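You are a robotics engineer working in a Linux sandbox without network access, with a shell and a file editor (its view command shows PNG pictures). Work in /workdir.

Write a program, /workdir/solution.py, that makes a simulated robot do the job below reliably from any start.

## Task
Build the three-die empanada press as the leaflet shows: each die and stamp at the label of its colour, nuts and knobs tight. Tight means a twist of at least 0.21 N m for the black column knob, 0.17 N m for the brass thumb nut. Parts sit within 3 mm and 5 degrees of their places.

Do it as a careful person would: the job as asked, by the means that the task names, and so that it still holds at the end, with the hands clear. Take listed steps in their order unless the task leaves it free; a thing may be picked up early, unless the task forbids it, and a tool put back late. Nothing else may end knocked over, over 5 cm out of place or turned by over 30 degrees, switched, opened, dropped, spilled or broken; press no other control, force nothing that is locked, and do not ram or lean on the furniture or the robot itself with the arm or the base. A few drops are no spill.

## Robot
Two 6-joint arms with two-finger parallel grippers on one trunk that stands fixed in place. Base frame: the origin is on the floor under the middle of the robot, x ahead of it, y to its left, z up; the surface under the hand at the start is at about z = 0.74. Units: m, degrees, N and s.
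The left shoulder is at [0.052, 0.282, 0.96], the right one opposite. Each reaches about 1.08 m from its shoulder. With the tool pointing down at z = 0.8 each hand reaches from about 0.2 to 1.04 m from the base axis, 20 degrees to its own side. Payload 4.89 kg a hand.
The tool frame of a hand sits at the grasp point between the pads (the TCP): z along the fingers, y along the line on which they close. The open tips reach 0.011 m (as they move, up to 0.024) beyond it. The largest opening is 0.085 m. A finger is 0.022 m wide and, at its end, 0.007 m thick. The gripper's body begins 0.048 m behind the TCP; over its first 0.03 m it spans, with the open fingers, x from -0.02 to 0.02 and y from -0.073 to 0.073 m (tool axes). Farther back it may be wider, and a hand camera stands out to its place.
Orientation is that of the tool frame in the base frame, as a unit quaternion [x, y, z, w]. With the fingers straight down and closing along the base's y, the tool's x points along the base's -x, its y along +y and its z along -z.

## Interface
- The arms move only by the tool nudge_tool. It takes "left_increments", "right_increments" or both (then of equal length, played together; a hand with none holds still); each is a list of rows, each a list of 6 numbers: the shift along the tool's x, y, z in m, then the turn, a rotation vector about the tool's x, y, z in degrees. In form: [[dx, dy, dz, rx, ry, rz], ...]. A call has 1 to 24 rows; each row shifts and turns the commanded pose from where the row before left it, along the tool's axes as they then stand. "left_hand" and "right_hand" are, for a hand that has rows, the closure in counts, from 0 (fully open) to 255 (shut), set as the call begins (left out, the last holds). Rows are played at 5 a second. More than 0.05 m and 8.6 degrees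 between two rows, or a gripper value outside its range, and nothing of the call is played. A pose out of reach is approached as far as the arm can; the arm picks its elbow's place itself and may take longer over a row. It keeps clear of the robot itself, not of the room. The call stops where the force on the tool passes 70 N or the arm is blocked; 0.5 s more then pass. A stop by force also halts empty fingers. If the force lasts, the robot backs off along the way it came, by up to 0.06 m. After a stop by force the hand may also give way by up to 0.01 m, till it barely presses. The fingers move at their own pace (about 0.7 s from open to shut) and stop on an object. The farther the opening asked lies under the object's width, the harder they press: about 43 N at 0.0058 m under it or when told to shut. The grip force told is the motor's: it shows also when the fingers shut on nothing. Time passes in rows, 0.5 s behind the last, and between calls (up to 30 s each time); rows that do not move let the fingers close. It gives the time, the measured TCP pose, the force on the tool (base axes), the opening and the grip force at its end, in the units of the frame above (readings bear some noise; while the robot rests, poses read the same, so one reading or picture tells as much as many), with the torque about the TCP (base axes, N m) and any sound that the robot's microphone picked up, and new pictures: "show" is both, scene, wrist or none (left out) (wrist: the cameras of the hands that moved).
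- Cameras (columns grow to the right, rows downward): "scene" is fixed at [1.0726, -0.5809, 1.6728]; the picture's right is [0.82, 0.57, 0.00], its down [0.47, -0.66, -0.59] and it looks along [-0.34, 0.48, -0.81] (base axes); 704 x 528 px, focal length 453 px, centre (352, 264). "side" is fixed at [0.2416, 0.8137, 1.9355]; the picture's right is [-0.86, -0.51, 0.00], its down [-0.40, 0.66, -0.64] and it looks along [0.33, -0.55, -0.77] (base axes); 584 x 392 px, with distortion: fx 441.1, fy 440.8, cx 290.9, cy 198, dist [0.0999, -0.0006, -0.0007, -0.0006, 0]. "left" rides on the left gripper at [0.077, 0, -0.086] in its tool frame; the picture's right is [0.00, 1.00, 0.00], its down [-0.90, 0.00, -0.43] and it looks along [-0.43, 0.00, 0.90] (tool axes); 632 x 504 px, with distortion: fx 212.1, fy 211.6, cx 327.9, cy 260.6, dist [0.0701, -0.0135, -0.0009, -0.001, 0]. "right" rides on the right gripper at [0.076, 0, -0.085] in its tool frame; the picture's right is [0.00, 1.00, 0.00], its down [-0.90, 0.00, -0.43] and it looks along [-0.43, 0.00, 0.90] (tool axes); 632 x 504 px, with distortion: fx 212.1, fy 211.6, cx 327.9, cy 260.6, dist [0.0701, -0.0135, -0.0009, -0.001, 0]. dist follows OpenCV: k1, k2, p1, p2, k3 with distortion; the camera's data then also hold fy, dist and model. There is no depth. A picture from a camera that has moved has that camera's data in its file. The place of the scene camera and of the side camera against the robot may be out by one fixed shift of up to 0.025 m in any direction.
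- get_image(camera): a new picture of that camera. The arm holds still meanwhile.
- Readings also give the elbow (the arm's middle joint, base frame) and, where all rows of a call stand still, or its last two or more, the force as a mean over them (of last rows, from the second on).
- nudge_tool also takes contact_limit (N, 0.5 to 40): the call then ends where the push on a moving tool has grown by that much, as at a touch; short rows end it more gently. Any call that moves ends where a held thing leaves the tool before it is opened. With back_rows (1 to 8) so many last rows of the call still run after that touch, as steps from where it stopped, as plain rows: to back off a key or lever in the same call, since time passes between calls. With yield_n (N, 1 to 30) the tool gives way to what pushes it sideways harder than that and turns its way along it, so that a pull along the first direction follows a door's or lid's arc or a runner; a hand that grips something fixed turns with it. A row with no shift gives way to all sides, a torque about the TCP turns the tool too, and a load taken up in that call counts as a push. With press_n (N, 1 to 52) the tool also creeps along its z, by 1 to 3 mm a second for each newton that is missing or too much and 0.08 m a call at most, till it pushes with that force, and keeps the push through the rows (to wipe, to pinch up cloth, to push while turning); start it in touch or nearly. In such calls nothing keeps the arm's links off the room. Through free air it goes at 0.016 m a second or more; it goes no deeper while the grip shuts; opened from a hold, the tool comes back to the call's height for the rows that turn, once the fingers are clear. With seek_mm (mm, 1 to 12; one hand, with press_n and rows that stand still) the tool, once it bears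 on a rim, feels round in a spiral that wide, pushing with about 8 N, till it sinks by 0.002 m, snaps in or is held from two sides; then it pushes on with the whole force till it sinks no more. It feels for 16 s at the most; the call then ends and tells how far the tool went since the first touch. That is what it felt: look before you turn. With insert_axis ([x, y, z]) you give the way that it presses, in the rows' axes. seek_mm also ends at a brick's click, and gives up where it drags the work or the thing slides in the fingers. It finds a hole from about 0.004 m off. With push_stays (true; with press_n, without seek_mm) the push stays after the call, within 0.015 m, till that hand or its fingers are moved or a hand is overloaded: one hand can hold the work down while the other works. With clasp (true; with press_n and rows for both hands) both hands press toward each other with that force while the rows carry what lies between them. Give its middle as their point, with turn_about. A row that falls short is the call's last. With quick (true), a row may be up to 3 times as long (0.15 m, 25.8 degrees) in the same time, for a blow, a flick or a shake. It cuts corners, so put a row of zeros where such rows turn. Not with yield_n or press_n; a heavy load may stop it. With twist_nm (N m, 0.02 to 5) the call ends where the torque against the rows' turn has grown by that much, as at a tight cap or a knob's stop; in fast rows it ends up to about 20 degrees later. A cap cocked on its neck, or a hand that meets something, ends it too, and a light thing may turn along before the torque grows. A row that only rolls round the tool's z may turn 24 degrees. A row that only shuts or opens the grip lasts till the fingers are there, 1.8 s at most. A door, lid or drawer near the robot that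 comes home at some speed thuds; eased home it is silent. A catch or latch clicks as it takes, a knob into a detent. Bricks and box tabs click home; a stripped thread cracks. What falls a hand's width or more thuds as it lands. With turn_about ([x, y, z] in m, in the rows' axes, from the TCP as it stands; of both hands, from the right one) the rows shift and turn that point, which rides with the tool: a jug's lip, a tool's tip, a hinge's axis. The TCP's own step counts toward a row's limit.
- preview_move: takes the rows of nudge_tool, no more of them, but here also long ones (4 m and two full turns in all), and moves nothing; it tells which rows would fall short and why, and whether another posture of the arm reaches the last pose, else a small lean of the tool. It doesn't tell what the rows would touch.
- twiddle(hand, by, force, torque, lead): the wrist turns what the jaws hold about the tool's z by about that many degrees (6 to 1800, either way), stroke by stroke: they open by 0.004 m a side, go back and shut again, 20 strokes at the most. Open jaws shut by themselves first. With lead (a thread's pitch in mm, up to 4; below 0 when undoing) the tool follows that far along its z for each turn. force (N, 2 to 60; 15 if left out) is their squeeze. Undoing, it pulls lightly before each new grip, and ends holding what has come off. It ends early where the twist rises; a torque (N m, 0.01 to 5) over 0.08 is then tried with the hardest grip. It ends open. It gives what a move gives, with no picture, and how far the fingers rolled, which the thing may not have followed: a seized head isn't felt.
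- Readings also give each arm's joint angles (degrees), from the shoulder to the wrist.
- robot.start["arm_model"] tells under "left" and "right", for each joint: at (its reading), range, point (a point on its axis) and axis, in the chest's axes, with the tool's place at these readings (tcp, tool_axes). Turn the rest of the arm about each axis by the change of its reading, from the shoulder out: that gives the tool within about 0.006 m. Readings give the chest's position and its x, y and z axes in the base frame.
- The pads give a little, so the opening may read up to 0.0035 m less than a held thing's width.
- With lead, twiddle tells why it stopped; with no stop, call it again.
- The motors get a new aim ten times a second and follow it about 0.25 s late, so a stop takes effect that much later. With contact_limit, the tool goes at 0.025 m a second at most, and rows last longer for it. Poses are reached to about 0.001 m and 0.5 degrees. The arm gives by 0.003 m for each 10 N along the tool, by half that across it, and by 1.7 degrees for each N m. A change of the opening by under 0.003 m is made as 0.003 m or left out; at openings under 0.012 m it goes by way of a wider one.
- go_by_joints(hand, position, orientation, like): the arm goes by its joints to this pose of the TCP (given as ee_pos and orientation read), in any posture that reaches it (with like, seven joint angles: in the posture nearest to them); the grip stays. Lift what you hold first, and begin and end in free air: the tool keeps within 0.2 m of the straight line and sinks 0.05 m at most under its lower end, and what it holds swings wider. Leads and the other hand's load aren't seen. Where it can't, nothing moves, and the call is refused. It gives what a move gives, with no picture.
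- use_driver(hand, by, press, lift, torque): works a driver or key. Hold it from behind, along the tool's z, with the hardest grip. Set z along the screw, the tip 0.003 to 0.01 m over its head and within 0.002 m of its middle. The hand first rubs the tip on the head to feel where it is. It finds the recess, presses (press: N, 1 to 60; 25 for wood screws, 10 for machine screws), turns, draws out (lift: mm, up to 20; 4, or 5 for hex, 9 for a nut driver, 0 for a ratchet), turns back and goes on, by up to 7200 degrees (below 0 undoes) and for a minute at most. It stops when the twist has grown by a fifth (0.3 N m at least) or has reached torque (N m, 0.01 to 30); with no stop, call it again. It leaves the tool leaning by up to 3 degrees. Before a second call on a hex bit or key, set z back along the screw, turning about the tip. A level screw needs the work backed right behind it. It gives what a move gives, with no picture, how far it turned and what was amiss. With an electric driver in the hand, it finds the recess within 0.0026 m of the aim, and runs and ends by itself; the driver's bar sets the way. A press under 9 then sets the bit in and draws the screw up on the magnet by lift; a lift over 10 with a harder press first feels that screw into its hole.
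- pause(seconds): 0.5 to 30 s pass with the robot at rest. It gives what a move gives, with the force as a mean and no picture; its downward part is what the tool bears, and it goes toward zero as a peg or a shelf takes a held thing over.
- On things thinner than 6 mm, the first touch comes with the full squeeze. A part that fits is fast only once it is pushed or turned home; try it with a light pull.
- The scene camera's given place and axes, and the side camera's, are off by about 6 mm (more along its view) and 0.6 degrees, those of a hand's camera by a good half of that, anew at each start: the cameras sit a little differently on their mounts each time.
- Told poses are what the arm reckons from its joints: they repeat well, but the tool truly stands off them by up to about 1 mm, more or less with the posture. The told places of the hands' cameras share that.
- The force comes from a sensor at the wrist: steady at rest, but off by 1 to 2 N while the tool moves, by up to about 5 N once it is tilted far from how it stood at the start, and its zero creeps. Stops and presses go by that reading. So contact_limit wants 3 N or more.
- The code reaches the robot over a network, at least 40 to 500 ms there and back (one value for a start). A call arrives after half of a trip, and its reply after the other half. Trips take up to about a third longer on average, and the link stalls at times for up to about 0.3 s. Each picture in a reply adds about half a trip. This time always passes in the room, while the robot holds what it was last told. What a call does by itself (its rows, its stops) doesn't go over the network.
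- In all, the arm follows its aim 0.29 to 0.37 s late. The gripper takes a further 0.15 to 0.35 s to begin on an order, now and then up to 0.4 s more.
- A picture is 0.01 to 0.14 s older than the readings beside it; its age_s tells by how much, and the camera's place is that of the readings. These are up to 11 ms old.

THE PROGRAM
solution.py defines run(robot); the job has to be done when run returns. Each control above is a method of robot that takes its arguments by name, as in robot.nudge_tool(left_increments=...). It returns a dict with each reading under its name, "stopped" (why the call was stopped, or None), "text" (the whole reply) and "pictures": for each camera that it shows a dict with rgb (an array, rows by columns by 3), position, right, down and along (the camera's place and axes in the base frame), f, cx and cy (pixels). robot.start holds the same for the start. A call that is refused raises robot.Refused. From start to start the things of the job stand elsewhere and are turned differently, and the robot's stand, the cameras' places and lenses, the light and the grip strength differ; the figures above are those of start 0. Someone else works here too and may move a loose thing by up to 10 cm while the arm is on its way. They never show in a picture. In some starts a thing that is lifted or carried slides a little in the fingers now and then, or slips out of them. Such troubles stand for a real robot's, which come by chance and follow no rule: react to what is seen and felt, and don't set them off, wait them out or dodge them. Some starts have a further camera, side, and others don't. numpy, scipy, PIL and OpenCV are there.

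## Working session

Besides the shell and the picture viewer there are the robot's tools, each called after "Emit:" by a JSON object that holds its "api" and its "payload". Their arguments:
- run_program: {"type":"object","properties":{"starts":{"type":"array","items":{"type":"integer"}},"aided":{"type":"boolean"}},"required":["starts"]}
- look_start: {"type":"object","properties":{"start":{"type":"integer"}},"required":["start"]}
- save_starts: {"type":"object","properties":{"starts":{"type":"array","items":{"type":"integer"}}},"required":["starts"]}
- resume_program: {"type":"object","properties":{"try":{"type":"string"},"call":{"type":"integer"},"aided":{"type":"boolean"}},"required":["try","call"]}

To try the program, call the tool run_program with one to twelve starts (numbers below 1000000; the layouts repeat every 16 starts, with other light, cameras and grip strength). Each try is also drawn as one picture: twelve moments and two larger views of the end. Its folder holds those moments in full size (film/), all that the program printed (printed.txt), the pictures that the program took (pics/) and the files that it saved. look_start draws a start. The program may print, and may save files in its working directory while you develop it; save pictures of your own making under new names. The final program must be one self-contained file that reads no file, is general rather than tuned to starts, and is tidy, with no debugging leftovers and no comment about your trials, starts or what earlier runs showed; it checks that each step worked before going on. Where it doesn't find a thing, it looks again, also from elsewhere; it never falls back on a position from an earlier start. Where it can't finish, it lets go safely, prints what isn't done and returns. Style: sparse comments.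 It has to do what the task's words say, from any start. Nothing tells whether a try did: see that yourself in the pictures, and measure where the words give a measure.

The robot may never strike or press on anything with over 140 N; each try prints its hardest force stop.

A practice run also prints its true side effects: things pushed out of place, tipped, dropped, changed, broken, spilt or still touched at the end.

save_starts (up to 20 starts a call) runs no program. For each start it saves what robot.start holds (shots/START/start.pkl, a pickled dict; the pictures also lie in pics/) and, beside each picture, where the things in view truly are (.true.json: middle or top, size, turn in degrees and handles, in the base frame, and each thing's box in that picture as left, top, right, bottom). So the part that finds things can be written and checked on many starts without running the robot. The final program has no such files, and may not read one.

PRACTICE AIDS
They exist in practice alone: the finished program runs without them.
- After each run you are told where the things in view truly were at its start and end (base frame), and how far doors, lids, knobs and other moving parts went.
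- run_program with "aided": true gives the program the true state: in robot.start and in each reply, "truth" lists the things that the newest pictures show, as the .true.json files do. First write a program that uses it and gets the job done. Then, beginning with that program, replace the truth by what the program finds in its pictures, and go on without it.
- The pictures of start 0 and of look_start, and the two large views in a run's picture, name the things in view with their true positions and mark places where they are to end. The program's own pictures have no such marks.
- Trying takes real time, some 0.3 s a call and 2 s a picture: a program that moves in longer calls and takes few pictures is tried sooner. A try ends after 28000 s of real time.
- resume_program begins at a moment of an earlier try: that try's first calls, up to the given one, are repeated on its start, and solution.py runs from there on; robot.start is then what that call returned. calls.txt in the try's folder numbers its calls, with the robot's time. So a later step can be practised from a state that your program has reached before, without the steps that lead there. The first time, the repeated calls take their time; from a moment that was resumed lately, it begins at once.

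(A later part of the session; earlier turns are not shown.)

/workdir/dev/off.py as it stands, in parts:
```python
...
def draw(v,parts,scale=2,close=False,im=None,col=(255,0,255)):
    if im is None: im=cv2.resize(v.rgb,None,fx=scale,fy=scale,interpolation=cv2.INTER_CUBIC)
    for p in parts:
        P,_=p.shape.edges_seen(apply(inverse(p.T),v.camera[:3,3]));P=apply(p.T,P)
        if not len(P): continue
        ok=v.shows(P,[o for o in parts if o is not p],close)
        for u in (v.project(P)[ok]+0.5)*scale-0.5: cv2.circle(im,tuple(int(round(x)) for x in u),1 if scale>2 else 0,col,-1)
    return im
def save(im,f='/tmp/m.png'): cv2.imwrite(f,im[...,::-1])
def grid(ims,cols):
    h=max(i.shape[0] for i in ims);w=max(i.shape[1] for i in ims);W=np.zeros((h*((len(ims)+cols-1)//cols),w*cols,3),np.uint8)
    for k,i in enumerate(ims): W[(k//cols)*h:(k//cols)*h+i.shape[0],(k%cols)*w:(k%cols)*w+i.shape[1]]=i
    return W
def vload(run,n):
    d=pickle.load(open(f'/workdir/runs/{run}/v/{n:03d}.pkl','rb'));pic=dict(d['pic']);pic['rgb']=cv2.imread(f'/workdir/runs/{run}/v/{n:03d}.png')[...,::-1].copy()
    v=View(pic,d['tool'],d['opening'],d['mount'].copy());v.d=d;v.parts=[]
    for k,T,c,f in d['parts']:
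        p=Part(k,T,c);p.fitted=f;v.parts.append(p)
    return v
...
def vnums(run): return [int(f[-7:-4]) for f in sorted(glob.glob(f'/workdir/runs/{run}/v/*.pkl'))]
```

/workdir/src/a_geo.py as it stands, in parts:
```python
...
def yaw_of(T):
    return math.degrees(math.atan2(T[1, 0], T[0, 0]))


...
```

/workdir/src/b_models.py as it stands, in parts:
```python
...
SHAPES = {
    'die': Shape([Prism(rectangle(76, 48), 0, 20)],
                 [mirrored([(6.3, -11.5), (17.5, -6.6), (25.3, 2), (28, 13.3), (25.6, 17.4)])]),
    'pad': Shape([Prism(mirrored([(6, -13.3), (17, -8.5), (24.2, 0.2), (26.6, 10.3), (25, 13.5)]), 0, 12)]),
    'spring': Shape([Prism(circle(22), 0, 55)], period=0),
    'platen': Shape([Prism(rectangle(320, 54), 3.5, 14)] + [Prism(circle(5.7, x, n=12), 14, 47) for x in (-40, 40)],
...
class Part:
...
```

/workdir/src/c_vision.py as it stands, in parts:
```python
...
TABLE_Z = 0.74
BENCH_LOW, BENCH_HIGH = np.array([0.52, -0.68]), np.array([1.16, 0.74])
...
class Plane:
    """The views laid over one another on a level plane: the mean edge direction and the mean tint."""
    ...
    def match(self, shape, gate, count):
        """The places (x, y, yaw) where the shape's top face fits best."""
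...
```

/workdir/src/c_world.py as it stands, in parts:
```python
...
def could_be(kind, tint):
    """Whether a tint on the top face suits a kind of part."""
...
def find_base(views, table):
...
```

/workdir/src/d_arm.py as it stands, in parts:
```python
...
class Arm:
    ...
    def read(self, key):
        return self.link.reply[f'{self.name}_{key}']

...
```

Emit:
{"api": "run_program", "payload": {"starts": [17,19,20,21,22,23,24,25,26,27,28,31]}}

```text
start 17: the program ran to its end; ended at 823 s after 243 calls; force stops 0; side effects: none; picture: runs/023_start17/film.png
truly, at the start (base frame, m): red empanada die middle [0.754, 0.375, 0.75], turned -84.0 degrees; ejector pad middle [0.885, 0.11, 0.746], turned 86.0 degrees; red flavour stamp middle [0.775, -0.259, 0.757], turned 58.0 degrees; yellow empanada die middle [0.778, 0.278, 0.75], turned -94.0 degrees; ejector pad middle [0.937, 0.472, 0.746], turned 96.0 degrees; yellow flavour stamp middle [0.744, -0.201, 0.757], turned 44.0 degrees; green empanada die middle [0.96, 0.351, 0.75], turned 16.0 degrees; ejector pad middle [0.7, 0.273, 0.746], turned -115.0 degrees; green flavour stamp middle [0.717, -0.264, 0.757], turned 162.0 degrees; crimping platen middle [0.74, 0.051, 0.763], turned -83.0 degrees; blue clamp bar middle [0.891, -0.053, 0.745], turned -74.0 degrees; return spring middle [0.933, 0.229, 0.767], turned -96.0 degrees; stop collar middle [0.834, -0.343, 0.744], turned -126.0 degrees; return spring middle [0.938, 0.286, 0.767], turned -61.0 degrees; stop collar middle [0.971, -0.219, 0.744], turned 61.0 degrees; black column knob middle [0.816, -0.402, 0.751], turned -35.0 degrees
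truly, at the end (base frame, m): red empanada die middle [0.979, 0.11, 0.768], turned -90.0 degrees; ejector pad middle [0.984, -0.05, 0.773], turned -89.0 degrees; red flavour stamp middle [0.775, -0.259, 0.757], turned 58.0 degrees; yellow empanada die middle [0.98, 0.03, 0.768], turned -90.0 degrees; ejector pad middle [0.983, 0.11, 0.773], turned -89.0 degrees; yellow flavour stamp middle [0.744, -0.201, 0.757], turned 44.0 degrees; green empanada die middle [0.98, -0.05, 0.768], turned -90.0 degrees; ejector pad middle [0.983, 0.03, 0.773], turned -91.0 degrees; green flavour stamp middle [0.717, -0.264, 0.757], turned 162.0 degrees; crimping platen middle [0.981, 0.03, 0.831], turned -90.0 degrees; blue clamp bar middle [0.891, -0.053, 0.745], turned -74.0 degrees; return spring middle [0.98, -0.115, 0.785], turned -116.0 degrees; stop collar middle [0.98, -0.115, 0.827], turned -127.0 degrees; return spring middle [0.98, 0.175, 0.785], turned -56.0 degrees; stop collar middle [0.981, 0.175, 0.829], turned 38.0 degrees; black column knob middle [0.98, 0.175, 0.851], turned -110.0 degrees
die 3: the green die slipped out of the left hand
collar 2: the collar slipped out of the right hand
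knob 2: the knob has slid too far in the fingers
knob 2: the knob has slid too far in the fingers
knob 2: the knob has slid too far in the fingers
knob 2: the knob has slid too far in the fingers
knob 2: the knob slipped out of the right hand
not done: knob 2, look at the platen, stamp 1, stamp 2, stamp 3, bar, nut 1, nut 2

start 19: the program ran to its end; ended at 853 s after 238 calls; force stops 0; side effects: none; picture: runs/023_start19/film.png
truly, at the start (base frame, m): red empanada die middle [0.661, 0.243, 0.75], turned -95.0 degrees; ejector pad middle [0.966, 0.369, 0.746], turned -154.0 degrees; red flavour stamp middle [0.707, -0.283, 0.757], turned -180.0 degrees; yellow empanada die middle [0.801, 0.132, 0.75], turned -88.0 degrees; ejector pad middle [0.773, 0.224, 0.746], turned 58.0 degrees; yellow flavour stamp middle [0.631, -0.294, 0.757], turned -100.0 degrees; green empanada die middle [0.986, 0.264, 0.75], turned 33.0 degrees; ejector pad middle [0.652, 0.526, 0.746], turned 103.0 degrees; green flavour stamp middle [0.694, -0.352, 0.757], turned 132.0 degrees; crimping platen middle [0.637, -0.004, 0.763], turned -94.0 degrees; blue clamp bar middle [0.768, -0.145, 0.745], turned -74.0 degrees; return spring middle [0.853, 0.46, 0.767], turned 160.0 degrees; stop collar middle [0.781, -0.395, 0.744], turned -105.0 degrees; return spring middle [0.765, 0.448, 0.767], turned 81.0 degrees; stop collar middle [0.841, -0.16, 0.744], turned 74.0 degrees; black column knob middle [0.836, -0.446, 0.751], turned 135.0 degrees
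truly, at the end (base frame, m): red empanada die middle [0.93, 0.061, 0.768], turned -90.0 degrees; ejector pad middle [0.933, -0.021, 0.773], turned -89.0 degrees; red flavour stamp middle [0.707, -0.283, 0.757], turned -180.0 degrees; yellow empanada die middle [0.93, -0.021, 0.768], turned -90.0 degrees; ejector pad middle [0.932, -0.1, 0.773], turned -90.0 degrees; yellow flavour stamp middle [0.631, -0.294, 0.757], turned -100.0 degrees; green empanada die middle [0.93, -0.1, 0.768], turned -90.0 degrees; ejector pad middle [0.933, 0.06, 0.773], turned -90.0 degrees; green flavour stamp middle [0.694, -0.352, 0.757], turned 132.0 degrees; crimping platen middle [0.93, -0.02, 0.831], turned -90.0 degrees; blue clamp bar middle [0.768, -0.145, 0.745], turned -74.0 degrees; return spring middle [0.93, 0.125, 0.785], turned 146.0 degrees; stop collar middle [0.93, -0.165, 0.827], turned -89.0 degrees; return spring middle [0.93, -0.166, 0.785], turned 81.0 degrees; stop collar middle [0.93, 0.126, 0.829], turned 90.0 degrees; black column knob middle [0.836, -0.446, 0.751], turned 135.0 degrees
platen: the platen does not sit in the fingers as it should
knob 1: the knob is not in its place
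knob 1: the knob is not in sight
knob 1: the knob is not in sight
knob 1: the knob is not in sight
knob 1: the knob is not in sight
not done: knob 1, knob 2, look at the platen, stamp 1, stamp 2, stamp 3, bar, nut 1, nut 2

start 20: the program ran to its end; ended at 621 s after 165 calls; force stops 0; side effects: none; picture: runs/023_start20/film.png
truly, at the start (base frame, m): red empanada die middle [0.691, 0.326, 0.75], turned -72.0 degrees; ejector pad middle [0.829, 0.508, 0.746], turned 169.0 degrees; red flavour stamp middle [0.734, -0.192, 0.757], turned 23.0 degrees; yellow empanada die middle [0.78, 0.358, 0.75], turned -73.0 degrees; ejector pad middle [0.726, 0.578, 0.746], turned -130.0 degrees; yellow flavour stamp middle [0.717, -0.136, 0.757], turned -108.0 degrees; green empanada die middle [0.901, 0.303, 0.75], turned 93.0 degrees; ejector pad middle [0.689, 0.502, 0.746], turned 116.0 degrees; green flavour stamp middle [0.701, -0.291, 0.757], turned -89.0 degrees; crimping platen middle [0.735, 0.084, 0.763], turned 100.0 degrees; blue clamp bar middle [0.854, 0.002, 0.745], turned -74.0 degrees; return spring middle [0.955, 0.393, 0.767], turned -126.0 degrees; stop collar middle [0.939, -0.196, 0.744], turned -137.0 degrees; return spring middle [0.76, 0.465, 0.767], turned 158.0 degrees; stop collar middle [0.811, -0.335, 0.744], turned -174.0 degrees; black column knob middle [0.792, -0.244, 0.751], turned -48.0 degrees
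truly, at the end (base frame, m): red empanada die middle [0.981, 0.16, 0.768], turned -90.0 degrees; ejector pad middle [0.885, 0.248, 0.746], turned -96.0 degrees; red flavour stamp middle [0.734, -0.192, 0.757], turned 23.0 degrees; yellow empanada die middle [0.98, 0.08, 0.768], turned -90.0 degrees; ejector pad middle [0.983, 0.16, 0.773], turned -91.0 degrees; yellow flavour stamp middle [0.717, -0.136, 0.757], turned -108.0 degrees; green empanada die middle [0.98, 0.0, 0.768], turned -90.0 degrees; ejector pad middle [0.97, 0.31, 0.746], turned -90.0 degrees; green flavour stamp middle [0.701, -0.291, 0.757], turned -89.0 degrees; crimping platen middle [0.735, 0.084, 0.763], turned 100.0 degrees; blue clamp bar middle [0.854, 0.002, 0.745], turned -74.0 degrees; return spring middle [0.955, 0.393, 0.767], turned -126.0 degrees; stop collar middle [0.939, -0.196, 0.744], turned -137.0 degrees; return spring middle [0.76, 0.465, 0.767], turned 158.0 degrees; stop collar middle [0.811, -0.335, 0.744], turned -174.0 degrees; black column knob middle [0.792, -0.244, 0.751], turned -48.0 degrees
pad 1: the left arm was stopped: stopped in row 22 (left hand): the held thing left the tool; the commanded pose is now the measured one
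pad 1: the pad has slid too far in the fingers
pad 1: the pad did not go in
pad 1: the pad did not go in
pad 1: the pad did not go in
not done: pad 1, pad 2, pad 3, spring 1, spring 2, platen, collar 1, collar 2, knob 1, knob 2, look at the platen, stamp 1, stamp 2, stamp 3, bar, nut 1, nut 2

start 21: the program ran to its end; ended at 808 s after 250 calls; force stops 0; side effects: none; picture: runs/023_start21/film.png
truly, at the start (base frame, m): red empanada die middle [0.663, 0.246, 0.75], turned 73.0 degrees; ejector pad middle [0.788, 0.482, 0.746], turned 29.0 degrees; red flavour stamp middle [0.637, -0.215, 0.757], turned 48.0 degrees; yellow empanada die middle [0.738, 0.274, 0.75], turned 89.0 degrees; ejector pad middle [0.817, 0.279, 0.746], turned 85.0 degrees; yellow flavour stamp middle [0.706, -0.252, 0.757], turned -124.0 degrees; green empanada die middle [0.846, 0.189, 0.75], turned -133.0 degrees; ejector pad middle [0.879, 0.376, 0.746], turned 136.0 degrees; green flavour stamp middle [0.681, -0.306, 0.757], turned 16.0 degrees; crimping platen middle [0.652, -0.02, 0.763], turned -90.0 degrees; blue clamp bar middle [0.804, -0.048, 0.745], turned -108.0 degrees; return spring middle [0.789, 0.343, 0.767], turned 17.0 degrees; stop collar middle [0.87, -0.329, 0.744], turned 52.0 degrees; return spring middle [0.637, 0.481, 0.767], turned -172.0 degrees; stop collar middle [0.811, -0.179, 0.744], turned 2.0 degrees; black column knob middle [0.659, -0.362, 0.751], turned -128.0 degrees
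truly, at the end (base frame, m): red empanada die middle [0.93, 0.06, 0.768], turned -90.0 degrees; ejector pad middle [0.934, 0.06, 0.773], turned -90.0 degrees; red flavour stamp middle [0.929, 0.06, 0.818], turned 90.0 degrees; yellow empanada die middle [0.929, -0.02, 0.768], turned -90.0 degrees; ejector pad middle [0.932, -0.099, 0.773], turned -93.0 degrees; yellow flavour stamp middle [0.93, -0.02, 0.818], turned -92.0 degrees; green empanada die middle [0.93, -0.1, 0.768], turned -90.0 degrees; ejector pad middle [0.933, -0.02, 0.773], turned -90.0 degrees; green flavour stamp middle [0.929, -0.1, 0.818], turned 0.0 degrees; crimping platen middle [0.93, -0.021, 0.831], turned -90.0 degrees; blue clamp bar middle [0.93, -0.02, 0.84], turned -90.0 degrees; return spring middle [0.93, -0.164, 0.785], turned -12.0 degrees; stop collar middle [0.93, -0.165, 0.827], turned 67.0 degrees; return spring middle [0.93, 0.125, 0.785], turned 157.0 degrees; stop collar middle [0.93, 0.125, 0.829], turned 41.0 degrees; black column knob middle [0.93, 0.125, 0.851], turned -99.0 degrees
the press is built

start 22: the program ran to its end; ended at 323 s after 97 calls; force stops 0; side effects: none; picture: runs/023_start22/film.png
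truly, at the start (base frame, m): red empanada die middle [0.712, 0.431, 0.75], turned -48.0 degrees; ejector pad middle [0.719, 0.546, 0.746], turned 120.0 degrees; red flavour stamp middle [0.653, -0.111, 0.757], turned 39.0 degrees; yellow empanada die middle [0.766, 0.325, 0.75], turned -83.0 degrees; ejector pad middle [0.808, 0.49, 0.746], turned -85.0 degrees; yellow flavour stamp middle [0.768, -0.231, 0.757], turned 52.0 degrees; green empanada die middle [0.893, 0.282, 0.75], turned -84.0 degrees; ejector pad middle [0.797, 0.224, 0.746], turned 155.0 degrees; green flavour stamp middle [0.793, -0.332, 0.757], turned -89.0 degrees; crimping platen middle [0.704, 0.101, 0.763], turned -89.0 degrees; blue clamp bar middle [0.769, -0.032, 0.745], turned -88.0 degrees; return spring middle [0.846, 0.354, 0.767], turned 75.0 degrees; stop collar middle [0.855, 0.058, 0.744], turned 108.0 degrees; return spring middle [0.84, 0.134, 0.767], turned -2.0 degrees; stop collar middle [0.844, -0.145, 0.744], turned 48.0 degrees; black column knob middle [0.68, -0.284, 0.751], turned -108.0 degrees
truly, at the end (base frame, m): red empanada die middle [0.712, 0.431, 0.75], turned -48.0 degrees; ejector pad middle [0.719, 0.546, 0.746], turned 120.0 degrees; red flavour stamp middle [0.653, -0.111, 0.757], turned 39.0 degrees; yellow empanada die middle [0.766, 0.325, 0.75], turned -83.0 degrees; ejector pad middle [0.808, 0.49, 0.746], turned -85.0 degrees; yellow flavour stamp middle [0.768, -0.231, 0.757], turned 52.0 degrees; green empanada die middle [0.893, 0.282, 0.75], turned -84.0 degrees; ejector pad middle [0.797, 0.224, 0.746], turned 155.0 degrees; green flavour stamp middle [0.793, -0.332, 0.757], turned -89.0 degrees; crimping platen middle [0.704, 0.101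, 0.763], turned -89.0 degrees; blue clamp bar middle [0.769, -0.032, 0.745], turned -88.0 degrees; return spring middle [0.846, 0.354, 0.767], turned 75.0 degrees; stop collar middle [0.855, 0.058, 0.744], turned 108.0 degrees; return spring middle [0.84, 0.134, 0.767], turned -2.0 degrees; stop collar middle [0.844, -0.145, 0.744], turned 48.0 degrees; black column knob middle [0.68, -0.284, 0.751], turned -108.0 degrees
look the table over: the finger tips felt nothing
look the table over: the finger tips cannot get to the spot
look the table over: the finger tips felt nothing
look the table over: the finger tips felt nothing
look the table over: the finger tips felt nothing
not done: look the table over, die 1, die 3, die 2, pad 1, pad 2, pad 3, spring 1, spring 2, platen, collar 1, collar 2, knob 1, knob 2, look at the platen, stamp 1, stamp 2, stamp 3, bar, nut 1, nut 2

start 23: the program ran to its end; ended at 599 s after 183 calls; force stops 0; side effects: none; picture: runs/023_start23/film.png
truly, at the start (base frame, m): red empanada die middle [0.639, 0.24, 0.75], turned -39.0 degrees; ejector pad middle [0.793, 0.327, 0.746], turned -145.0 degrees; red flavour stamp middle [0.684, -0.233, 0.757], turned 86.0 degrees; yellow empanada die middle [0.738, 0.105, 0.75], turned -106.0 degrees; ejector pad middle [0.765, 0.015, 0.746], turned -87.0 degrees; yellow flavour stamp middle [0.733, -0.307, 0.757], turned -57.0 degrees; green empanada die middle [0.769, 0.212, 0.75], turned 25.0 degrees; ejector pad middle [0.828, 0.395, 0.746], turned 12.0 degrees; green flavour stamp middle [0.677, -0.31, 0.757], turned 106.0 degrees; crimping platen middle [0.649, -0.027, 0.763], turned -87.0 degrees; blue clamp bar middle [0.812, -0.152, 0.745], turned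 90.0 degrees; return spring middle [0.859, 0.321, 0.767], turned 153.0 degrees; stop collar middle [0.91, -0.376, 0.744], turned -56.0 degrees; return spring middle [0.718, 0.351, 0.767], turned 108.0 degrees; stop collar middle [0.839, -0.004, 0.744], turned 132.0 degrees; black column knob middle [0.811, -0.459, 0.751], turned -127.0 degrees
truly, at the end (base frame, m): red empanada die middle [0.93, 0.059, 0.768], turned -90.0 degrees; ejector pad middle [0.933, -0.021, 0.773], turned -89.0 degrees; red flavour stamp middle [0.684, -0.233, 0.757], turned 86.0 degrees; yellow empanada die middle [0.93, -0.021, 0.768], turned -90.0 degrees; ejector pad middle [0.933, -0.101, 0.773], turned -87.0 degrees; yellow flavour stamp middle [0.733, -0.307, 0.757], turned -57.0 degrees; green empanada die middle [0.93, -0.101, 0.768], turned -90.0 degrees; ejector pad middle [0.932, 0.059, 0.773], turned -90.0 degrees; green flavour stamp middle [0.677, -0.31, 0.757], turned 106.0 degrees; crimping platen middle [0.662, -0.022, 0.763], turned -79.0 degrees; blue clamp bar middle [0.812, -0.152, 0.745], turned 90.0 degrees; return spring middle [0.928, -0.165, 0.785], turned 123.0 degrees; stop collar middle [0.91, -0.376, 0.744], turned -56.0 degrees; return spring middle [0.929, 0.125, 0.785], turned 92.0 degrees; stop collar middle [0.839, -0.004, 0.744], turned 132.0 degrees; black column knob middle [0.811, -0.459, 0.751], turned -127.0 degrees
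platen: the platen does not sit in the fingers as it should
platen: the platen does not sit in the fingers as it should
platen: the platen does not sit in the fingers as it should
platen: the platen does not sit in the fingers as it should
platen: the platen does not sit in the fingers as it should
not done: platen, collar 1, collar 2, knob 1, knob 2, look at the platen, stamp 1, stamp 2, stamp 3, bar, nut 1, nut 2

start 24: the program ran to its end; ended at 942 s after 316 calls; force stops 0; side effects: none; picture: runs/023_start24/film.png
truly, at the start (base frame, m): red empanada die middle [0.645, 0.327, 0.75], turned 74.0 degrees; ejector pad middle [0.862, 0.553, 0.746], turned 24.0 degrees; red flavour stamp middle [0.621, -0.131, 0.757], turned 19.0 degrees; yellow empanada die middle [0.755, 0.365, 0.75], turned -141.0 degrees; ejector pad middle [0.689, 0.557, 0.746], turned -132.0 degrees; yellow flavour stamp middle [0.789, -0.237, 0.757], turned -172.0 degrees; green empanada die middle [0.941, 0.447, 0.75], turned 59.0 degrees; ejector pad middle [0.796, 0.473, 0.746], turned 42.0 degrees; green flavour stamp middle [0.623, -0.32, 0.757], turned 137.0 degrees; crimping platen middle [0.67, 0.082, 0.763], turned -86.0 degrees; blue clamp bar middle [0.788, 0.184, 0.745], turned 58.0 degrees; return spring middle [0.712, 0.633, 0.767], turned 66.0 degrees; stop collar middle [0.623, -0.416, 0.744], turned -20.0 degrees; return spring middle [0.84, 0.334, 0.767], turned -139.0 degrees; stop collar middle [0.832, -0.07, 0.744], turned 62.0 degrees; black column knob middle [0.828, -0.299, 0.751], turned -94.0 degrees
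truly, at the end (base frame, m): red empanada die middle [0.931, 0.16, 0.768], turned -90.0 degrees; ejector pad middle [0.934, 0.08, 0.773], turned -90.0 degrees; red flavour stamp middle [0.93, 0.16, 0.818], turned 0.0 degrees; yellow empanada die middle [0.93, 0.079, 0.768], turned -90.0 degrees; ejector pad middle [0.934, 0.16, 0.773], turned -90.0 degrees; yellow flavour stamp middle [0.93, 0.08, 0.818], turned -180.0 degrees; green empanada die middle [0.93, 0.0, 0.768], turned -90.0 degrees; ejector pad middle [0.933, 0.0, 0.773], turned -90.0 degrees; green flavour stamp middle [0.93, 0.0, 0.818], turned -179.0 degrees; crimping platen middle [0.93, 0.08, 0.831], turned -90.0 degrees; blue clamp bar middle [0.931, 0.08, 0.84], turned 90.0 degrees; return spring middle [0.93, 0.225, 0.785], turned 36.0 degrees; stop collar middle [0.93, -0.065, 0.827], turned 10.0 degrees; return spring middle [0.929, -0.065, 0.785], turned -170.0 degrees; stop collar middle [0.93, 0.224, 0.829], turned 79.0 degrees; black column knob middle [0.93, 0.225, 0.851], turned -130.0 degrees
look the table over: the finger tips cannot get to the spot
knob 1: the knob has slid too far in the fingers
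knob 1: the knob has slid too far in the fingers
knob 1: the knob has slid too far in the fingers
knob 2: the knob has slid too far in the fingers
the press is built

start 25: the program ran to its end; ended at 868 s after 272 calls; force stops 0; side effects: none; picture: runs/023_start25/film.png
truly, at the start (base frame, m): red empanada die middle [0.651, 0.261, 0.75], turned -99.0 degrees; ejector pad middle [0.96, 0.419, 0.746], turned 84.0 degrees; red flavour stamp middle [0.751, -0.239, 0.757], turned 106.0 degrees; yellow empanada die middle [0.752, 0.303, 0.75], turned 118.0 degrees; ejector pad middle [0.636, 0.345, 0.746], turned 167.0 degrees; yellow flavour stamp middle [0.678, -0.22, 0.757], turned 70.0 degrees; green empanada die middle [0.82, 0.156, 0.75], turned 114.0 degrees; ejector pad middle [0.792, 0.455, 0.746], turned 158.0 degrees; green flavour stamp middle [0.639, -0.337, 0.757], turned -85.0 degrees; crimping platen middle [0.647, 0.038, 0.763], turned -89.0 degrees; blue clamp bar middle [0.746, -0.034, 0.745], turned -68.0 degrees; return spring middle [0.743, 0.378, 0.767], turned -77.0 degrees; stop collar middle [0.988, -0.178, 0.744], turned -125.0 degrees; return spring middle [0.859, 0.238, 0.767], turned 34.0 degrees; stop collar middle [0.963, -0.334, 0.744], turned -115.0 degrees; black column knob middle [0.726, -0.367, 0.751], turned 87.0 degrees
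truly, at the end (base frame, m): red empanada die middle [0.93, 0.11, 0.768], turned -90.0 degrees; ejector pad middle [0.934, 0.03, 0.773], turned -90.0 degrees; red flavour stamp middle [0.93, 0.11, 0.818], turned 87.0 degrees; yellow empanada die middle [0.931, 0.03, 0.768], turned -90.0 degrees; ejector pad middle [0.932, -0.05, 0.773], turned -90.0 degrees; yellow flavour stamp middle [0.93, 0.03, 0.818], turned 91.0 degrees; green empanada die middle [0.93, -0.05, 0.768], turned -90.0 degrees; ejector pad middle [0.933, 0.11, 0.773], turned -90.0 degrees; green flavour stamp middle [0.929, -0.05, 0.818], turned -92.0 degrees; crimping platen middle [0.93, 0.03, 0.831], turned -90.0 degrees; blue clamp bar middle [0.93, 0.03, 0.84], turned -90.0 degrees; return spring middle [0.929, 0.175, 0.785], turned -93.0 degrees; stop collar middle [0.931, 0.175, 0.829], turned -111.0 degrees; return spring middle [0.93, -0.115, 0.785], turned 20.0 degrees; stop collar middle [0.93, -0.115, 0.827], turned -101.0 degrees; black column knob middle [0.93, 0.175, 0.851], turned 118.0 degrees
the press is built

start 26: the program ran to its end; ended at 586 s after 177 calls; force stops 0; side effects: none; picture: runs/023_start26/film.png
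truly, at the start (base frame, m): red empanada die middle [0.699, 0.333, 0.75], turned -117.0 degrees; ejector pad middle [0.959, 0.203, 0.746], turned 161.0 degrees; red flavour stamp middle [0.673, -0.241, 0.757], turned -94.0 degrees; yellow empanada die middle [0.694, 0.227, 0.75], turned 167.0 degrees; ejector pad middle [0.653, 0.476, 0.746], turned 51.0 degrees; yellow flavour stamp middle [0.691, -0.338, 0.757], turned -79.0 degrees; green empanada die middle [0.866, 0.26, 0.75], turned -165.0 degrees; ejector pad middle [0.866, 0.406, 0.746], turned -73.0 degrees; green flavour stamp middle [0.658, -0.485, 0.757], turned 60.0 degrees; crimping platen middle [0.629, -0.036, 0.763], turned -88.0 degrees; blue clamp bar middle [0.762, -0.019, 0.745], turned -93.0 degrees; return spring middle [0.622, 0.394, 0.767], turned -39.0 degrees; stop collar middle [0.916, -0.274, 0.744], turned -170.0 degrees; return spring middle [0.779, 0.175, 0.767], turned -51.0 degrees; stop collar middle [0.699, -0.182, 0.744], turned -48.0 degrees; black column knob middle [0.846, -0.299, 0.751], turned 138.0 degrees
truly, at the end (base frame, m): red empanada die middle [0.931, 0.06, 0.768], turned -90.0 degrees; ejector pad middle [0.933, -0.1, 0.773], turned -90.0 degrees; red flavour stamp middle [0.673, -0.241, 0.757], turned -94.0 degrees; yellow empanada die middle [0.93, -0.021, 0.768], turned -90.0 degrees; ejector pad middle [0.933, 0.06, 0.773], turned -91.0 degrees; yellow flavour stamp middle [0.691, -0.338, 0.757], turned -79.0 degrees; green empanada die middle [0.93, -0.1, 0.768], turned -90.0 degrees; ejector pad middle [0.934, -0.02, 0.773], turned -90.0 degrees; green flavour stamp middle [0.658, -0.485, 0.757], turned 60.0 degrees; crimping platen middle [0.93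, -0.02, 0.831], turned -90.0 degrees; blue clamp bar middle [0.762, -0.019, 0.745], turned -93.0 degrees; return spring middle [0.93, 0.125, 0.785], turned -55.0 degrees; stop collar middle [0.93, -0.166, 0.827], turned -174.0 degrees; return spring middle [0.93, -0.165, 0.785], turned -82.0 degrees; stop collar middle [0.93, 0.124, 0.829], turned -18.0 degrees; black column knob middle [0.827, 0.265, 0.751], turned 22.0 degrees
collar 2: the collar slipped out of the right hand
knob 1: the knob has slid too far in the fingers
knob 1: no free way for the right arm
knob 1: no free way for the right arm
knob 1: no free way for the right arm
knob 1: no free way for the right arm
not done: knob 1, knob 2, look at the platen, stamp 1, stamp 2, stamp 3, bar, nut 1, nut 2

start 27: the program ran to its end; ended at 842 s after 283 calls; force stops 0; side effects: none; picture: runs/023_start27/film.png
truly, at the start (base frame, m): red empanada die middle [0.703, 0.371, 0.75], turned -91.0 degrees; ejector pad middle [0.688, 0.452, 0.746], turned 172.0 degrees; red flavour stamp middle [0.686, -0.255, 0.757], turned -168.0 degrees; yellow empanada die middle [0.854, 0.216, 0.75], turned -75.0 degrees; ejector pad middle [0.883, 0.483, 0.746], turned 34.0 degrees; yellow flavour stamp middle [0.722, -0.205, 0.757], turned -104.0 degrees; green empanada die middle [0.923, 0.333, 0.75], turned -20.0 degrees; ejector pad middle [0.862, 0.013, 0.746], turned -152.0 degrees; green flavour stamp middle [0.691, -0.399, 0.757], turned 99.0 degrees; crimping platen middle [0.715, 0.104, 0.763], turned -92.0 degrees; blue clamp bar middle [0.784, 0.075, 0.745], turned -85.0 degrees; return spring middle [0.775, 0.504, 0.767], turned 97.0 degrees; stop collar middle [0.692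, -0.127, 0.744], turned -177.0 degrees; return spring middle [0.83, 0.289, 0.767], turned -107.0 degrees; stop collar middle [0.873, -0.047, 0.744], turned -147.0 degrees; black column knob middle [0.785, -0.316, 0.751], turned -83.0 degrees
truly, at the end (base frame, m): red empanada die middle [0.979, 0.16, 0.768], turned -90.0 degrees; ejector pad middle [0.984, 0.08, 0.773], turned -90.0 degrees; red flavour stamp middle [0.98, 0.16, 0.818], turned -178.0 degrees; yellow empanada die middle [0.98, 0.08, 0.768], turned -90.0 degrees; ejector pad middle [0.983, 0.16, 0.773], turned -90.0 degrees; yellow flavour stamp middle [0.98, 0.08, 0.818], turned -90.0 degrees; green empanada die middle [0.98, 0.0, 0.768], turned -90.0 degrees; ejector pad middle [0.982, 0.001, 0.773], turned -93.0 degrees; green flavour stamp middle [0.98, 0.001, 0.818], turned -180.0 degrees; crimping platen middle [0.98, 0.08, 0.831], turned -90.0 degrees; blue clamp bar middle [0.98, 0.08, 0.84], turned -90.0 degrees; return spring middle [0.98, 0.225, 0.785], turned 83.0 degrees; stop collar middle [0.98, -0.065, 0.827], turned -176.0 degrees; return spring middle [0.979, -0.066, 0.785], turned -138.0 degrees; stop collar middle [0.979, 0.225, 0.829], turned -133.0 degrees; black column knob middle [0.98, 0.225, 0.851], turned -52.0 degrees
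spring 2: the spring has slid too far in the fingers
knob 1: the knob has slid too far in the fingers
the press is built

start 28: the program ran to its end; ended at 514 s after 146 calls; force stops 0; side effects: none; picture: runs/023_start28/film.png
truly, at the start (base frame, m): red empanada die middle [0.639, 0.205, 0.75], turned -92.0 degrees; ejector pad middle [0.835, -0.007, 0.746], turned -88.0 degrees; red flavour stamp middle [0.661, -0.261, 0.757], turned 121.0 degrees; yellow empanada die middle [0.758, 0.143, 0.75], turned -76.0 degrees; ejector pad middle [0.615, 0.364, 0.746], turned -88.0 degrees; yellow flavour stamp middle [0.767, -0.364, 0.757], turned 140.0 degrees; green empanada die middle [0.89, 0.308, 0.75], turned 77.0 degrees; ejector pad middle [0.728, 0.427, 0.746], turned -127.0 degrees; green flavour stamp middle [0.646, -0.364, 0.757], turned -175.0 degrees; crimping platen middle [0.666, -0.054, 0.763], turned -93.0 degrees; blue clamp bar middle [0.757, -0.097, 0.745], turned 105.0 degrees; return spring middle [0.875, 0.219, 0.767], turned 78.0 degrees; stop collar middle [0.638, -0.518, 0.744], turned 94.0 degrees; return spring middle [0.824, 0.118, 0.767], turned 28.0 degrees; stop collar middle [0.829, -0.447, 0.744], turned -73.0 degrees; black column knob middle [0.699, -0.42, 0.751], turned -90.0 degrees
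truly, at the end (base frame, m): red empanada die middle [0.93, 0.009, 0.768], turned -90.0 degrees; ejector pad middle [0.932, -0.151, 0.773], turned -90.0 degrees; red flavour stamp middle [0.661, -0.261, 0.757], turned 121.0 degrees; yellow empanada die middle [0.93, -0.07, 0.768], turned -90.0 degrees; ejector pad middle [0.934, -0.07, 0.773], turned -89.0 degrees; yellow flavour stamp middle [0.767, -0.364, 0.757], turned 140.0 degrees; green empanada die middle [0.93, -0.15, 0.768], turned -90.0 degrees; ejector pad middle [0.933, 0.009, 0.773], turned -91.0 degrees; green flavour stamp middle [0.646, -0.364, 0.757], turned -175.0 degrees; crimping platen middle [0.666, -0.054, 0.763], turned -93.0 degrees; blue clamp bar middle [0.757, -0.097, 0.745], turned 105.0 degrees; return spring middle [0.93, 0.075, 0.785], turned 78.0 degrees; stop collar middle [0.638, -0.518, 0.744], turned 94.0 degrees; return spring middle [0.786, 0.148, 0.751], turned -150.0 degrees; stop collar middle [0.829, -0.447, 0.744], turned -73.0 degrees; black column knob middle [0.699, -0.42, 0.751], turned -90.0 degrees
spring 2: the spring slipped out of the right hand
spring 2: no way to take the spring
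spring 2: no way to take the spring
spring 2: no way to take the spring
spring 2: no way to take the spring
not done: spring 2, platen, collar 1, collar 2, knob 1, knob 2, look at the platen, stamp 1, stamp 2, stamp 3, bar, nut 1, nut 2

start 31: the program ran to its end; ended at 135 s after 41 calls; force stops 0; side effects: none; picture: runs/023_start31/film.png
truly, at the start (base frame, m): red empanada die middle [0.714, 0.347, 0.75], turned -167.0 degrees; ejector pad middle [0.948, 0.32, 0.746], turned -133.0 degrees; red flavour stamp middle [0.706, -0.238, 0.757], turned -135.0 degrees; yellow empanada die middle [0.727, 0.181, 0.75], turned -84.0 degrees; ejector pad middle [0.777, 0.055, 0.746], turned 68.0 degrees; yellow flavour stamp middle [0.66, -0.361, 0.757], turned 46.0 degrees; green empanada die middle [0.815, 0.139, 0.75], turned -90.0 degrees; ejector pad middle [0.972, 0.192, 0.746], turned 130.0 degrees; green flavour stamp middle [0.725, -0.404, 0.757], turned -50.0 degrees; crimping platen middle [0.632, -0.091, 0.763], turned -91.0 degrees; blue clamp bar middle [0.796, -0.13, 0.745], turned 92.0 degrees; return spring middle [0.799, 0.372, 0.767], turned 60.0 degrees; stop collar middle [0.698, -0.09, 0.744], turned -160.0 degrees; return spring middle [0.75, 0.257, 0.767], turned -38.0 degrees; stop collar middle [0.796, -0.273, 0.744], turned -33.0 degrees; black column knob middle [0.892, -0.352, 0.751], turned 75.0 degrees
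truly, at the end (base frame, m): red empanada die middle [0.714, 0.347, 0.75], turned -167.0 degrees; ejector pad middle [0.948, 0.32, 0.746], turned -133.0 degrees; red flavour stamp middle [0.706, -0.238, 0.757], turned -135.0 degrees; yellow empanada die middle [0.727, 0.181, 0.75], turned -84.0 degrees; ejector pad middle [0.777, 0.055, 0.746], turned 68.0 degrees; yellow flavour stamp middle [0.66, -0.361, 0.757], turned 46.0 degrees; green empanada die middle [0.815, 0.139, 0.75], turned -90.0 degrees; ejector pad middle [0.972, 0.192, 0.746], turned 130.0 degrees; green flavour stamp middle [0.725, -0.404, 0.757], turned -50.0 degrees; crimping platen middle [0.632, -0.091, 0.763], turned -91.0 degrees; blue clamp bar middle [0.796, -0.13, 0.745], turned 92.0 degrees; return spring middle [0.799, 0.372, 0.767], turned 60.0 degrees; stop collar middle [0.698, -0.09, 0.744], turned -160.0 degrees; return spring middle [0.75, 0.257, 0.767], turned -38.0 degrees; stop collar middle [0.796, -0.273, 0.744], turned -33.0 degrees; black column knob middle [0.892, -0.352, 0.751], turned 75.0 degrees
look the table over: the finger tips cannot get to the spot
look the table over: the finger tips cannot get to the spot
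look the table over: the finger tips cannot get to the spot
look the table over: the finger tips cannot get to the spot
look the table over: the finger tips cannot get to the spot
not done: look the table over, die 1, die 3, die 2, pad 1, pad 2, pad 3, spring 1, spring 2, platen, collar 1, collar 2, knob 1, knob 2, look at the platen, stamp 1, stamp 2, stamp 3, bar, nut 1, nut 2
```

```bash
cd /workdir; for s in 22 31 24; do echo == $s; head -14 runs/023_start$s/log.txt | cut -c1-170; done; echo; for s in 17 19 20 21 23 24 25 26 27 28; do echo == $s; grep -E 'rough|cal ' runs/023_start$s/log.txt | cut -c1-170; done
```

```text
== 22
12 37 TROUBLE look the table over the finger tips felt nothing
23 77 touch -5.65 [-0.1 1.3 1.6]
24 78 rough [975.2 33.7 746.8] -5.65
26 85 cal left [979.2 35.5 741.2] -90.76 0.51 [20 -1.8 5.8] [-0.64 -0.92 0.79]
30 99 TROUBLE look the table over the finger tips cannot get to the spot
41 138 touch 0.81 [-0.2 0.8 1]
42 139 rough [971 75.7 740.7] 0.81
44 146 cal left [970.7 75 741.5] -89.89 1.69 [39.9 -5.4 3.3] [0.14 -0.13 0.33]
52 170 TROUBLE look the table over the finger tips felt nothing
63 210 touch -2.20 [-0.4 0.8 0.6]
64 211 rough [969.1 15.7 743.5] -2.20
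66 219 cal left [970.8 16.7 741.3] -89.91 1.10 [34.9 -6.2 2.2] [-0.07 0.06 0.34]
74 244 TROUBLE look the table over the finger tips felt nothing
85 285 touch -4.75 [-0.6 0.4 0.8]
== 31
8 24 TROUBLE look the table over the finger tips cannot get to the spot
16 51 TROUBLE look the table over the finger tips cannot get to the spot
24 77 TROUBLE look the table over the finger tips cannot get to the spot
32 104 TROUBLE look the table over the finger tips cannot get to the spot
40 130 TROUBLE look the table over the finger tips cannot get to the spot
== 24
8 24 TROUBLE look the table over the finger tips cannot get to the spot
19 60 touch -0.33 [-1.1 -0.3 0.6]
20 61 rough [929.7 79.3 738.9] -0.33
22 68 cal left [929.9 79.3 738.6] -90.17 0.20 [1.2 0 1.7] [0.67 -0.13 0.26]
29 90 touch -0.71 [0.6 -1.9 1.8]
30 91 rough [930.8 80.6 740.7] -0.71
32 98 cal right [931.3 80.6 740] -90.01 0.28 [-0.6 3.3 2.3] [0.03 0.3 -0.52]
32 98 DONE look the table over cpu 26
32 98 plan red die (left,(0.00,0.00),6,22,180) 0 direct
34 127 refit red die [-0.326 0.151] -0.37 0.89 95
37 133 grasp red die [-0.38 0.12 0.44] 48.00 44.20
39 142 hold red die [1.3 0.3 -1.6] [-0.2 1.1 -0] 0.79 0.79 81
41 145 down -0.97 [0.008 0.226] [0 0.4 0.3]
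42 147 inspect red die [0.19 -0.13 -0.83] 1.06 0.11 0.91 95

== 17
12 41 rough [979.2 29.5 740.8] -0.41
14 49 cal left [979.4 29.5 740.4] -90.06 0.23 [-0.8 -1.2 -1.6] [-0.19 -0.07 0.01]
22 76 rough [979.7 30.5 740.9] -1.37
24 85 cal right [980.6 30.6 739.5] -90.07 0.21 [1.8 -2.3 -5.4] [0.02 -0.13 0.08]
== 19
12 40 rough [929.9 -20 740.6] -0.72
14 48 cal left [930.4 -20 739.9] -90.04 0.25 [-4.7 1.2 3.8] [0.01 0.02 -0.04]
22 74 rough [930.1 -21.2 739.4] -0.93
24 82 cal right [930.7 -21.2 738.5] -90.05 0.28 [-1.5 -1.4 0.3] [0.23 0.11 0.31]
== 20
12 35 rough [979 80.2 741.6] -1.90
14 42 cal left [980.2 80 739.7] -89.96 0.20 [-2.6 -1.8 -2.6] [-0.1 0.29 0.08]
22 66 rough [980.3 78.8 741.2] -1.14
24 73 cal right [981 78.8 740.1] -90.11 0.23 [4.1 -3 -5.8] [-0.1 -0.13 -0]
== 21
12 38 rough [930.5 -19 740.1] 0.04
14 46 cal left [930.4 -19 740.1] -89.88 0.23 [-2.4 -1.3 -5.8] [-0.09 0.08 0.23]
22 71 rough [929.5 -20.9 740.5] -0.90
24 79 cal right [930.1 -20.9 739.6] -90.03 0.26 [2.8 0.1 -3.6] [-0.18 0.3 -0.36]
== 23
12 34 rough [929.6 -20.8 739.3] -0.50
14 41 cal left [930 -20.8 738.8] -90.05 0.17 [-1.7 -0.5 0.5] [-0.15 0.07 0.14]
22 63 rough [929.2 -20 740.6] -0.80
24 70 cal right [929.8 -19.9 739.8] -90.01 0.26 [-0.3 -2 0.5] [0.06 -0.12 0.28]
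== 24
20 61 rough [929.7 79.3 738.9] -0.33
22 68 cal left [929.9 79.3 738.6] -90.17 0.20 [1.2 0 1.7] [0.67 -0.13 0.26]
30 91 rough [930.8 80.6 740.7] -0.71
32 98 cal right [931.3 80.6 740] -90.01 0.28 [-0.6 3.3 2.3] [0.03 0.3 -0.52]
== 25
12 39 rough [928.4 29.8 741.2] -1.17
14 47 cal left [929.1 29.9 740] -89.99 0.33 [0.9 1.8 -3.2] [0.38 0.11 0.06]
22 71 rough [929.8 30.4 739.8] -0.13
24 79 cal right [929.8 30.4 739.7] -90.09 0.16 [-1.9 0.9 -2.8] [-0.15 -0.1 -0.03]
== 26
12 38 rough [930.5 -18.9 740.8] -0.77
14 46 cal left [931 -19 740] -89.92 0.19 [-0.3 1.4 -5.8] [0.08 0.22 0.12]
22 71 rough [929.4 -20.8 739.6] -0.66
24 79 cal right [929.8 -20.8 738.9] -89.98 0.31 [3.1 -0.6 1.5] [0.48 0.17 -0.19]
== 27
12 35 rough [979.4 79.9 741.4] -0.74
14 42 cal left [979.9 79.9 740.7] -90.09 0.36 [0.7 -0.3 -5.6] [-0.26 0.12 0.09]
22 65 rough [980.9 80 740.5] -0.75
24 73 cal right [981.4 80 739.7] -90.08 0.20 [-1.6 1.4 -4.9] [-0.25 -0.13 0.18]
== 28
12 38 rough [929 -70.8 739.9] -0.37
14 46 cal left [929.2 -70.9 739.5] -90.01 0.14 [-1.8 -2.8 2.2] [0.08 0.36 -0.34]
22 69 rough [929.2 -70.2 740.2] -0.76
24 77 cal right [929.6 -70.2 739.4] -90.07 0.21 [3 0.9 13.3] [0.04 -0.21 -0.01]
```

```bash
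cd /workdir/dev; cat > /tmp/a.py <<'E'
exec(open('off.py').read())
ims=[]
for s in(22,31,24):
  run='023_start%d'%s;ns=vnums(run)[:8];vs=[vload(run,n) for n in ns];print(ns,[v.d['arm'] for v in vs])
  for v in vs: v.mount[:]=0
  T,o=find_base(vs[:4],TABLE_Z);print(s,T[:3,3],yaw_of(T),o)
  pl=Plane(vs[:4],TABLE_Z+0.018,BENCH_LOW,BENCH_HIGH);g=cv2.blur(could_be('base',pl.tint).astype(np.float32),(35,35))
  print(np.round(pl.match(SHAPES['base'],g>0.7,4),3))
  ims+=[draw(v,[Part('base',T)],1) for v in (vs[0],vs[2],vs[4])]
save(grid(ims,3))
E
python3 /tmp/a.py
```

```text
[1, 2, 3, 4, 5, 6, 7, 8] ['left', 'left', 'right', 'right', 'left', 'left', 'left', 'left']
22 [0.9664 0.0292 0.74  ] -90.41835094331545 ('red', 'yellow', 'green')
[[9.6600e-01 2.9000e-02 8.9582e+01 5.7600e-01]
 [9.8400e-01 2.9000e-02 9.0555e+01 4.3100e-01]
 [9.6600e-01 1.5000e-02 8.9582e+01 4.1600e-01]
 [9.6600e-01 5.4000e-02 9.0555e+01 3.8900e-01]]
[1, 2, 3, 4, 5, 6, 7, 8] ['left', 'left', 'right', 'right', 'left', 'left', 'left', 'left']
31 [ 0.9232 -0.0716  0.74  ] -89.4446373666124 ('red', 'yellow', 'green')
[[ 9.2300e-01 -7.2000e-02  9.0555e+01  7.4400e-01]
 [ 9.2300e-01 -5.4000e-02  9.0555e+01  5.2200e-01]
 [ 9.2300e-01 -9.3000e-02  9.0555e+01  4.8600e-01]
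 [ 9.2300e-01 -3.9000e-02  9.0555e+01  4.7700e-01]]
[1, 2, 3, 4, 5, 6, 7, 8] ['left', 'left', 'right', 'right', 'left', 'left', 'left', 'left']
24 [0.934 0.076 0.74 ] -90.41835094331545 ('red', 'yellow', 'green')
[[9.3400e-01 7.6000e-02 8.9582e+01 6.7300e-01]
 [9.2000e-01 7.6000e-02 8.9582e+01 4.9400e-01]
 [9.3000e-01 6.2000e-02 8.8608e+01 4.6100e-01]
 [9.3400e-01 4.7000e-02 8.9582e+01 4.3700e-01]]
```

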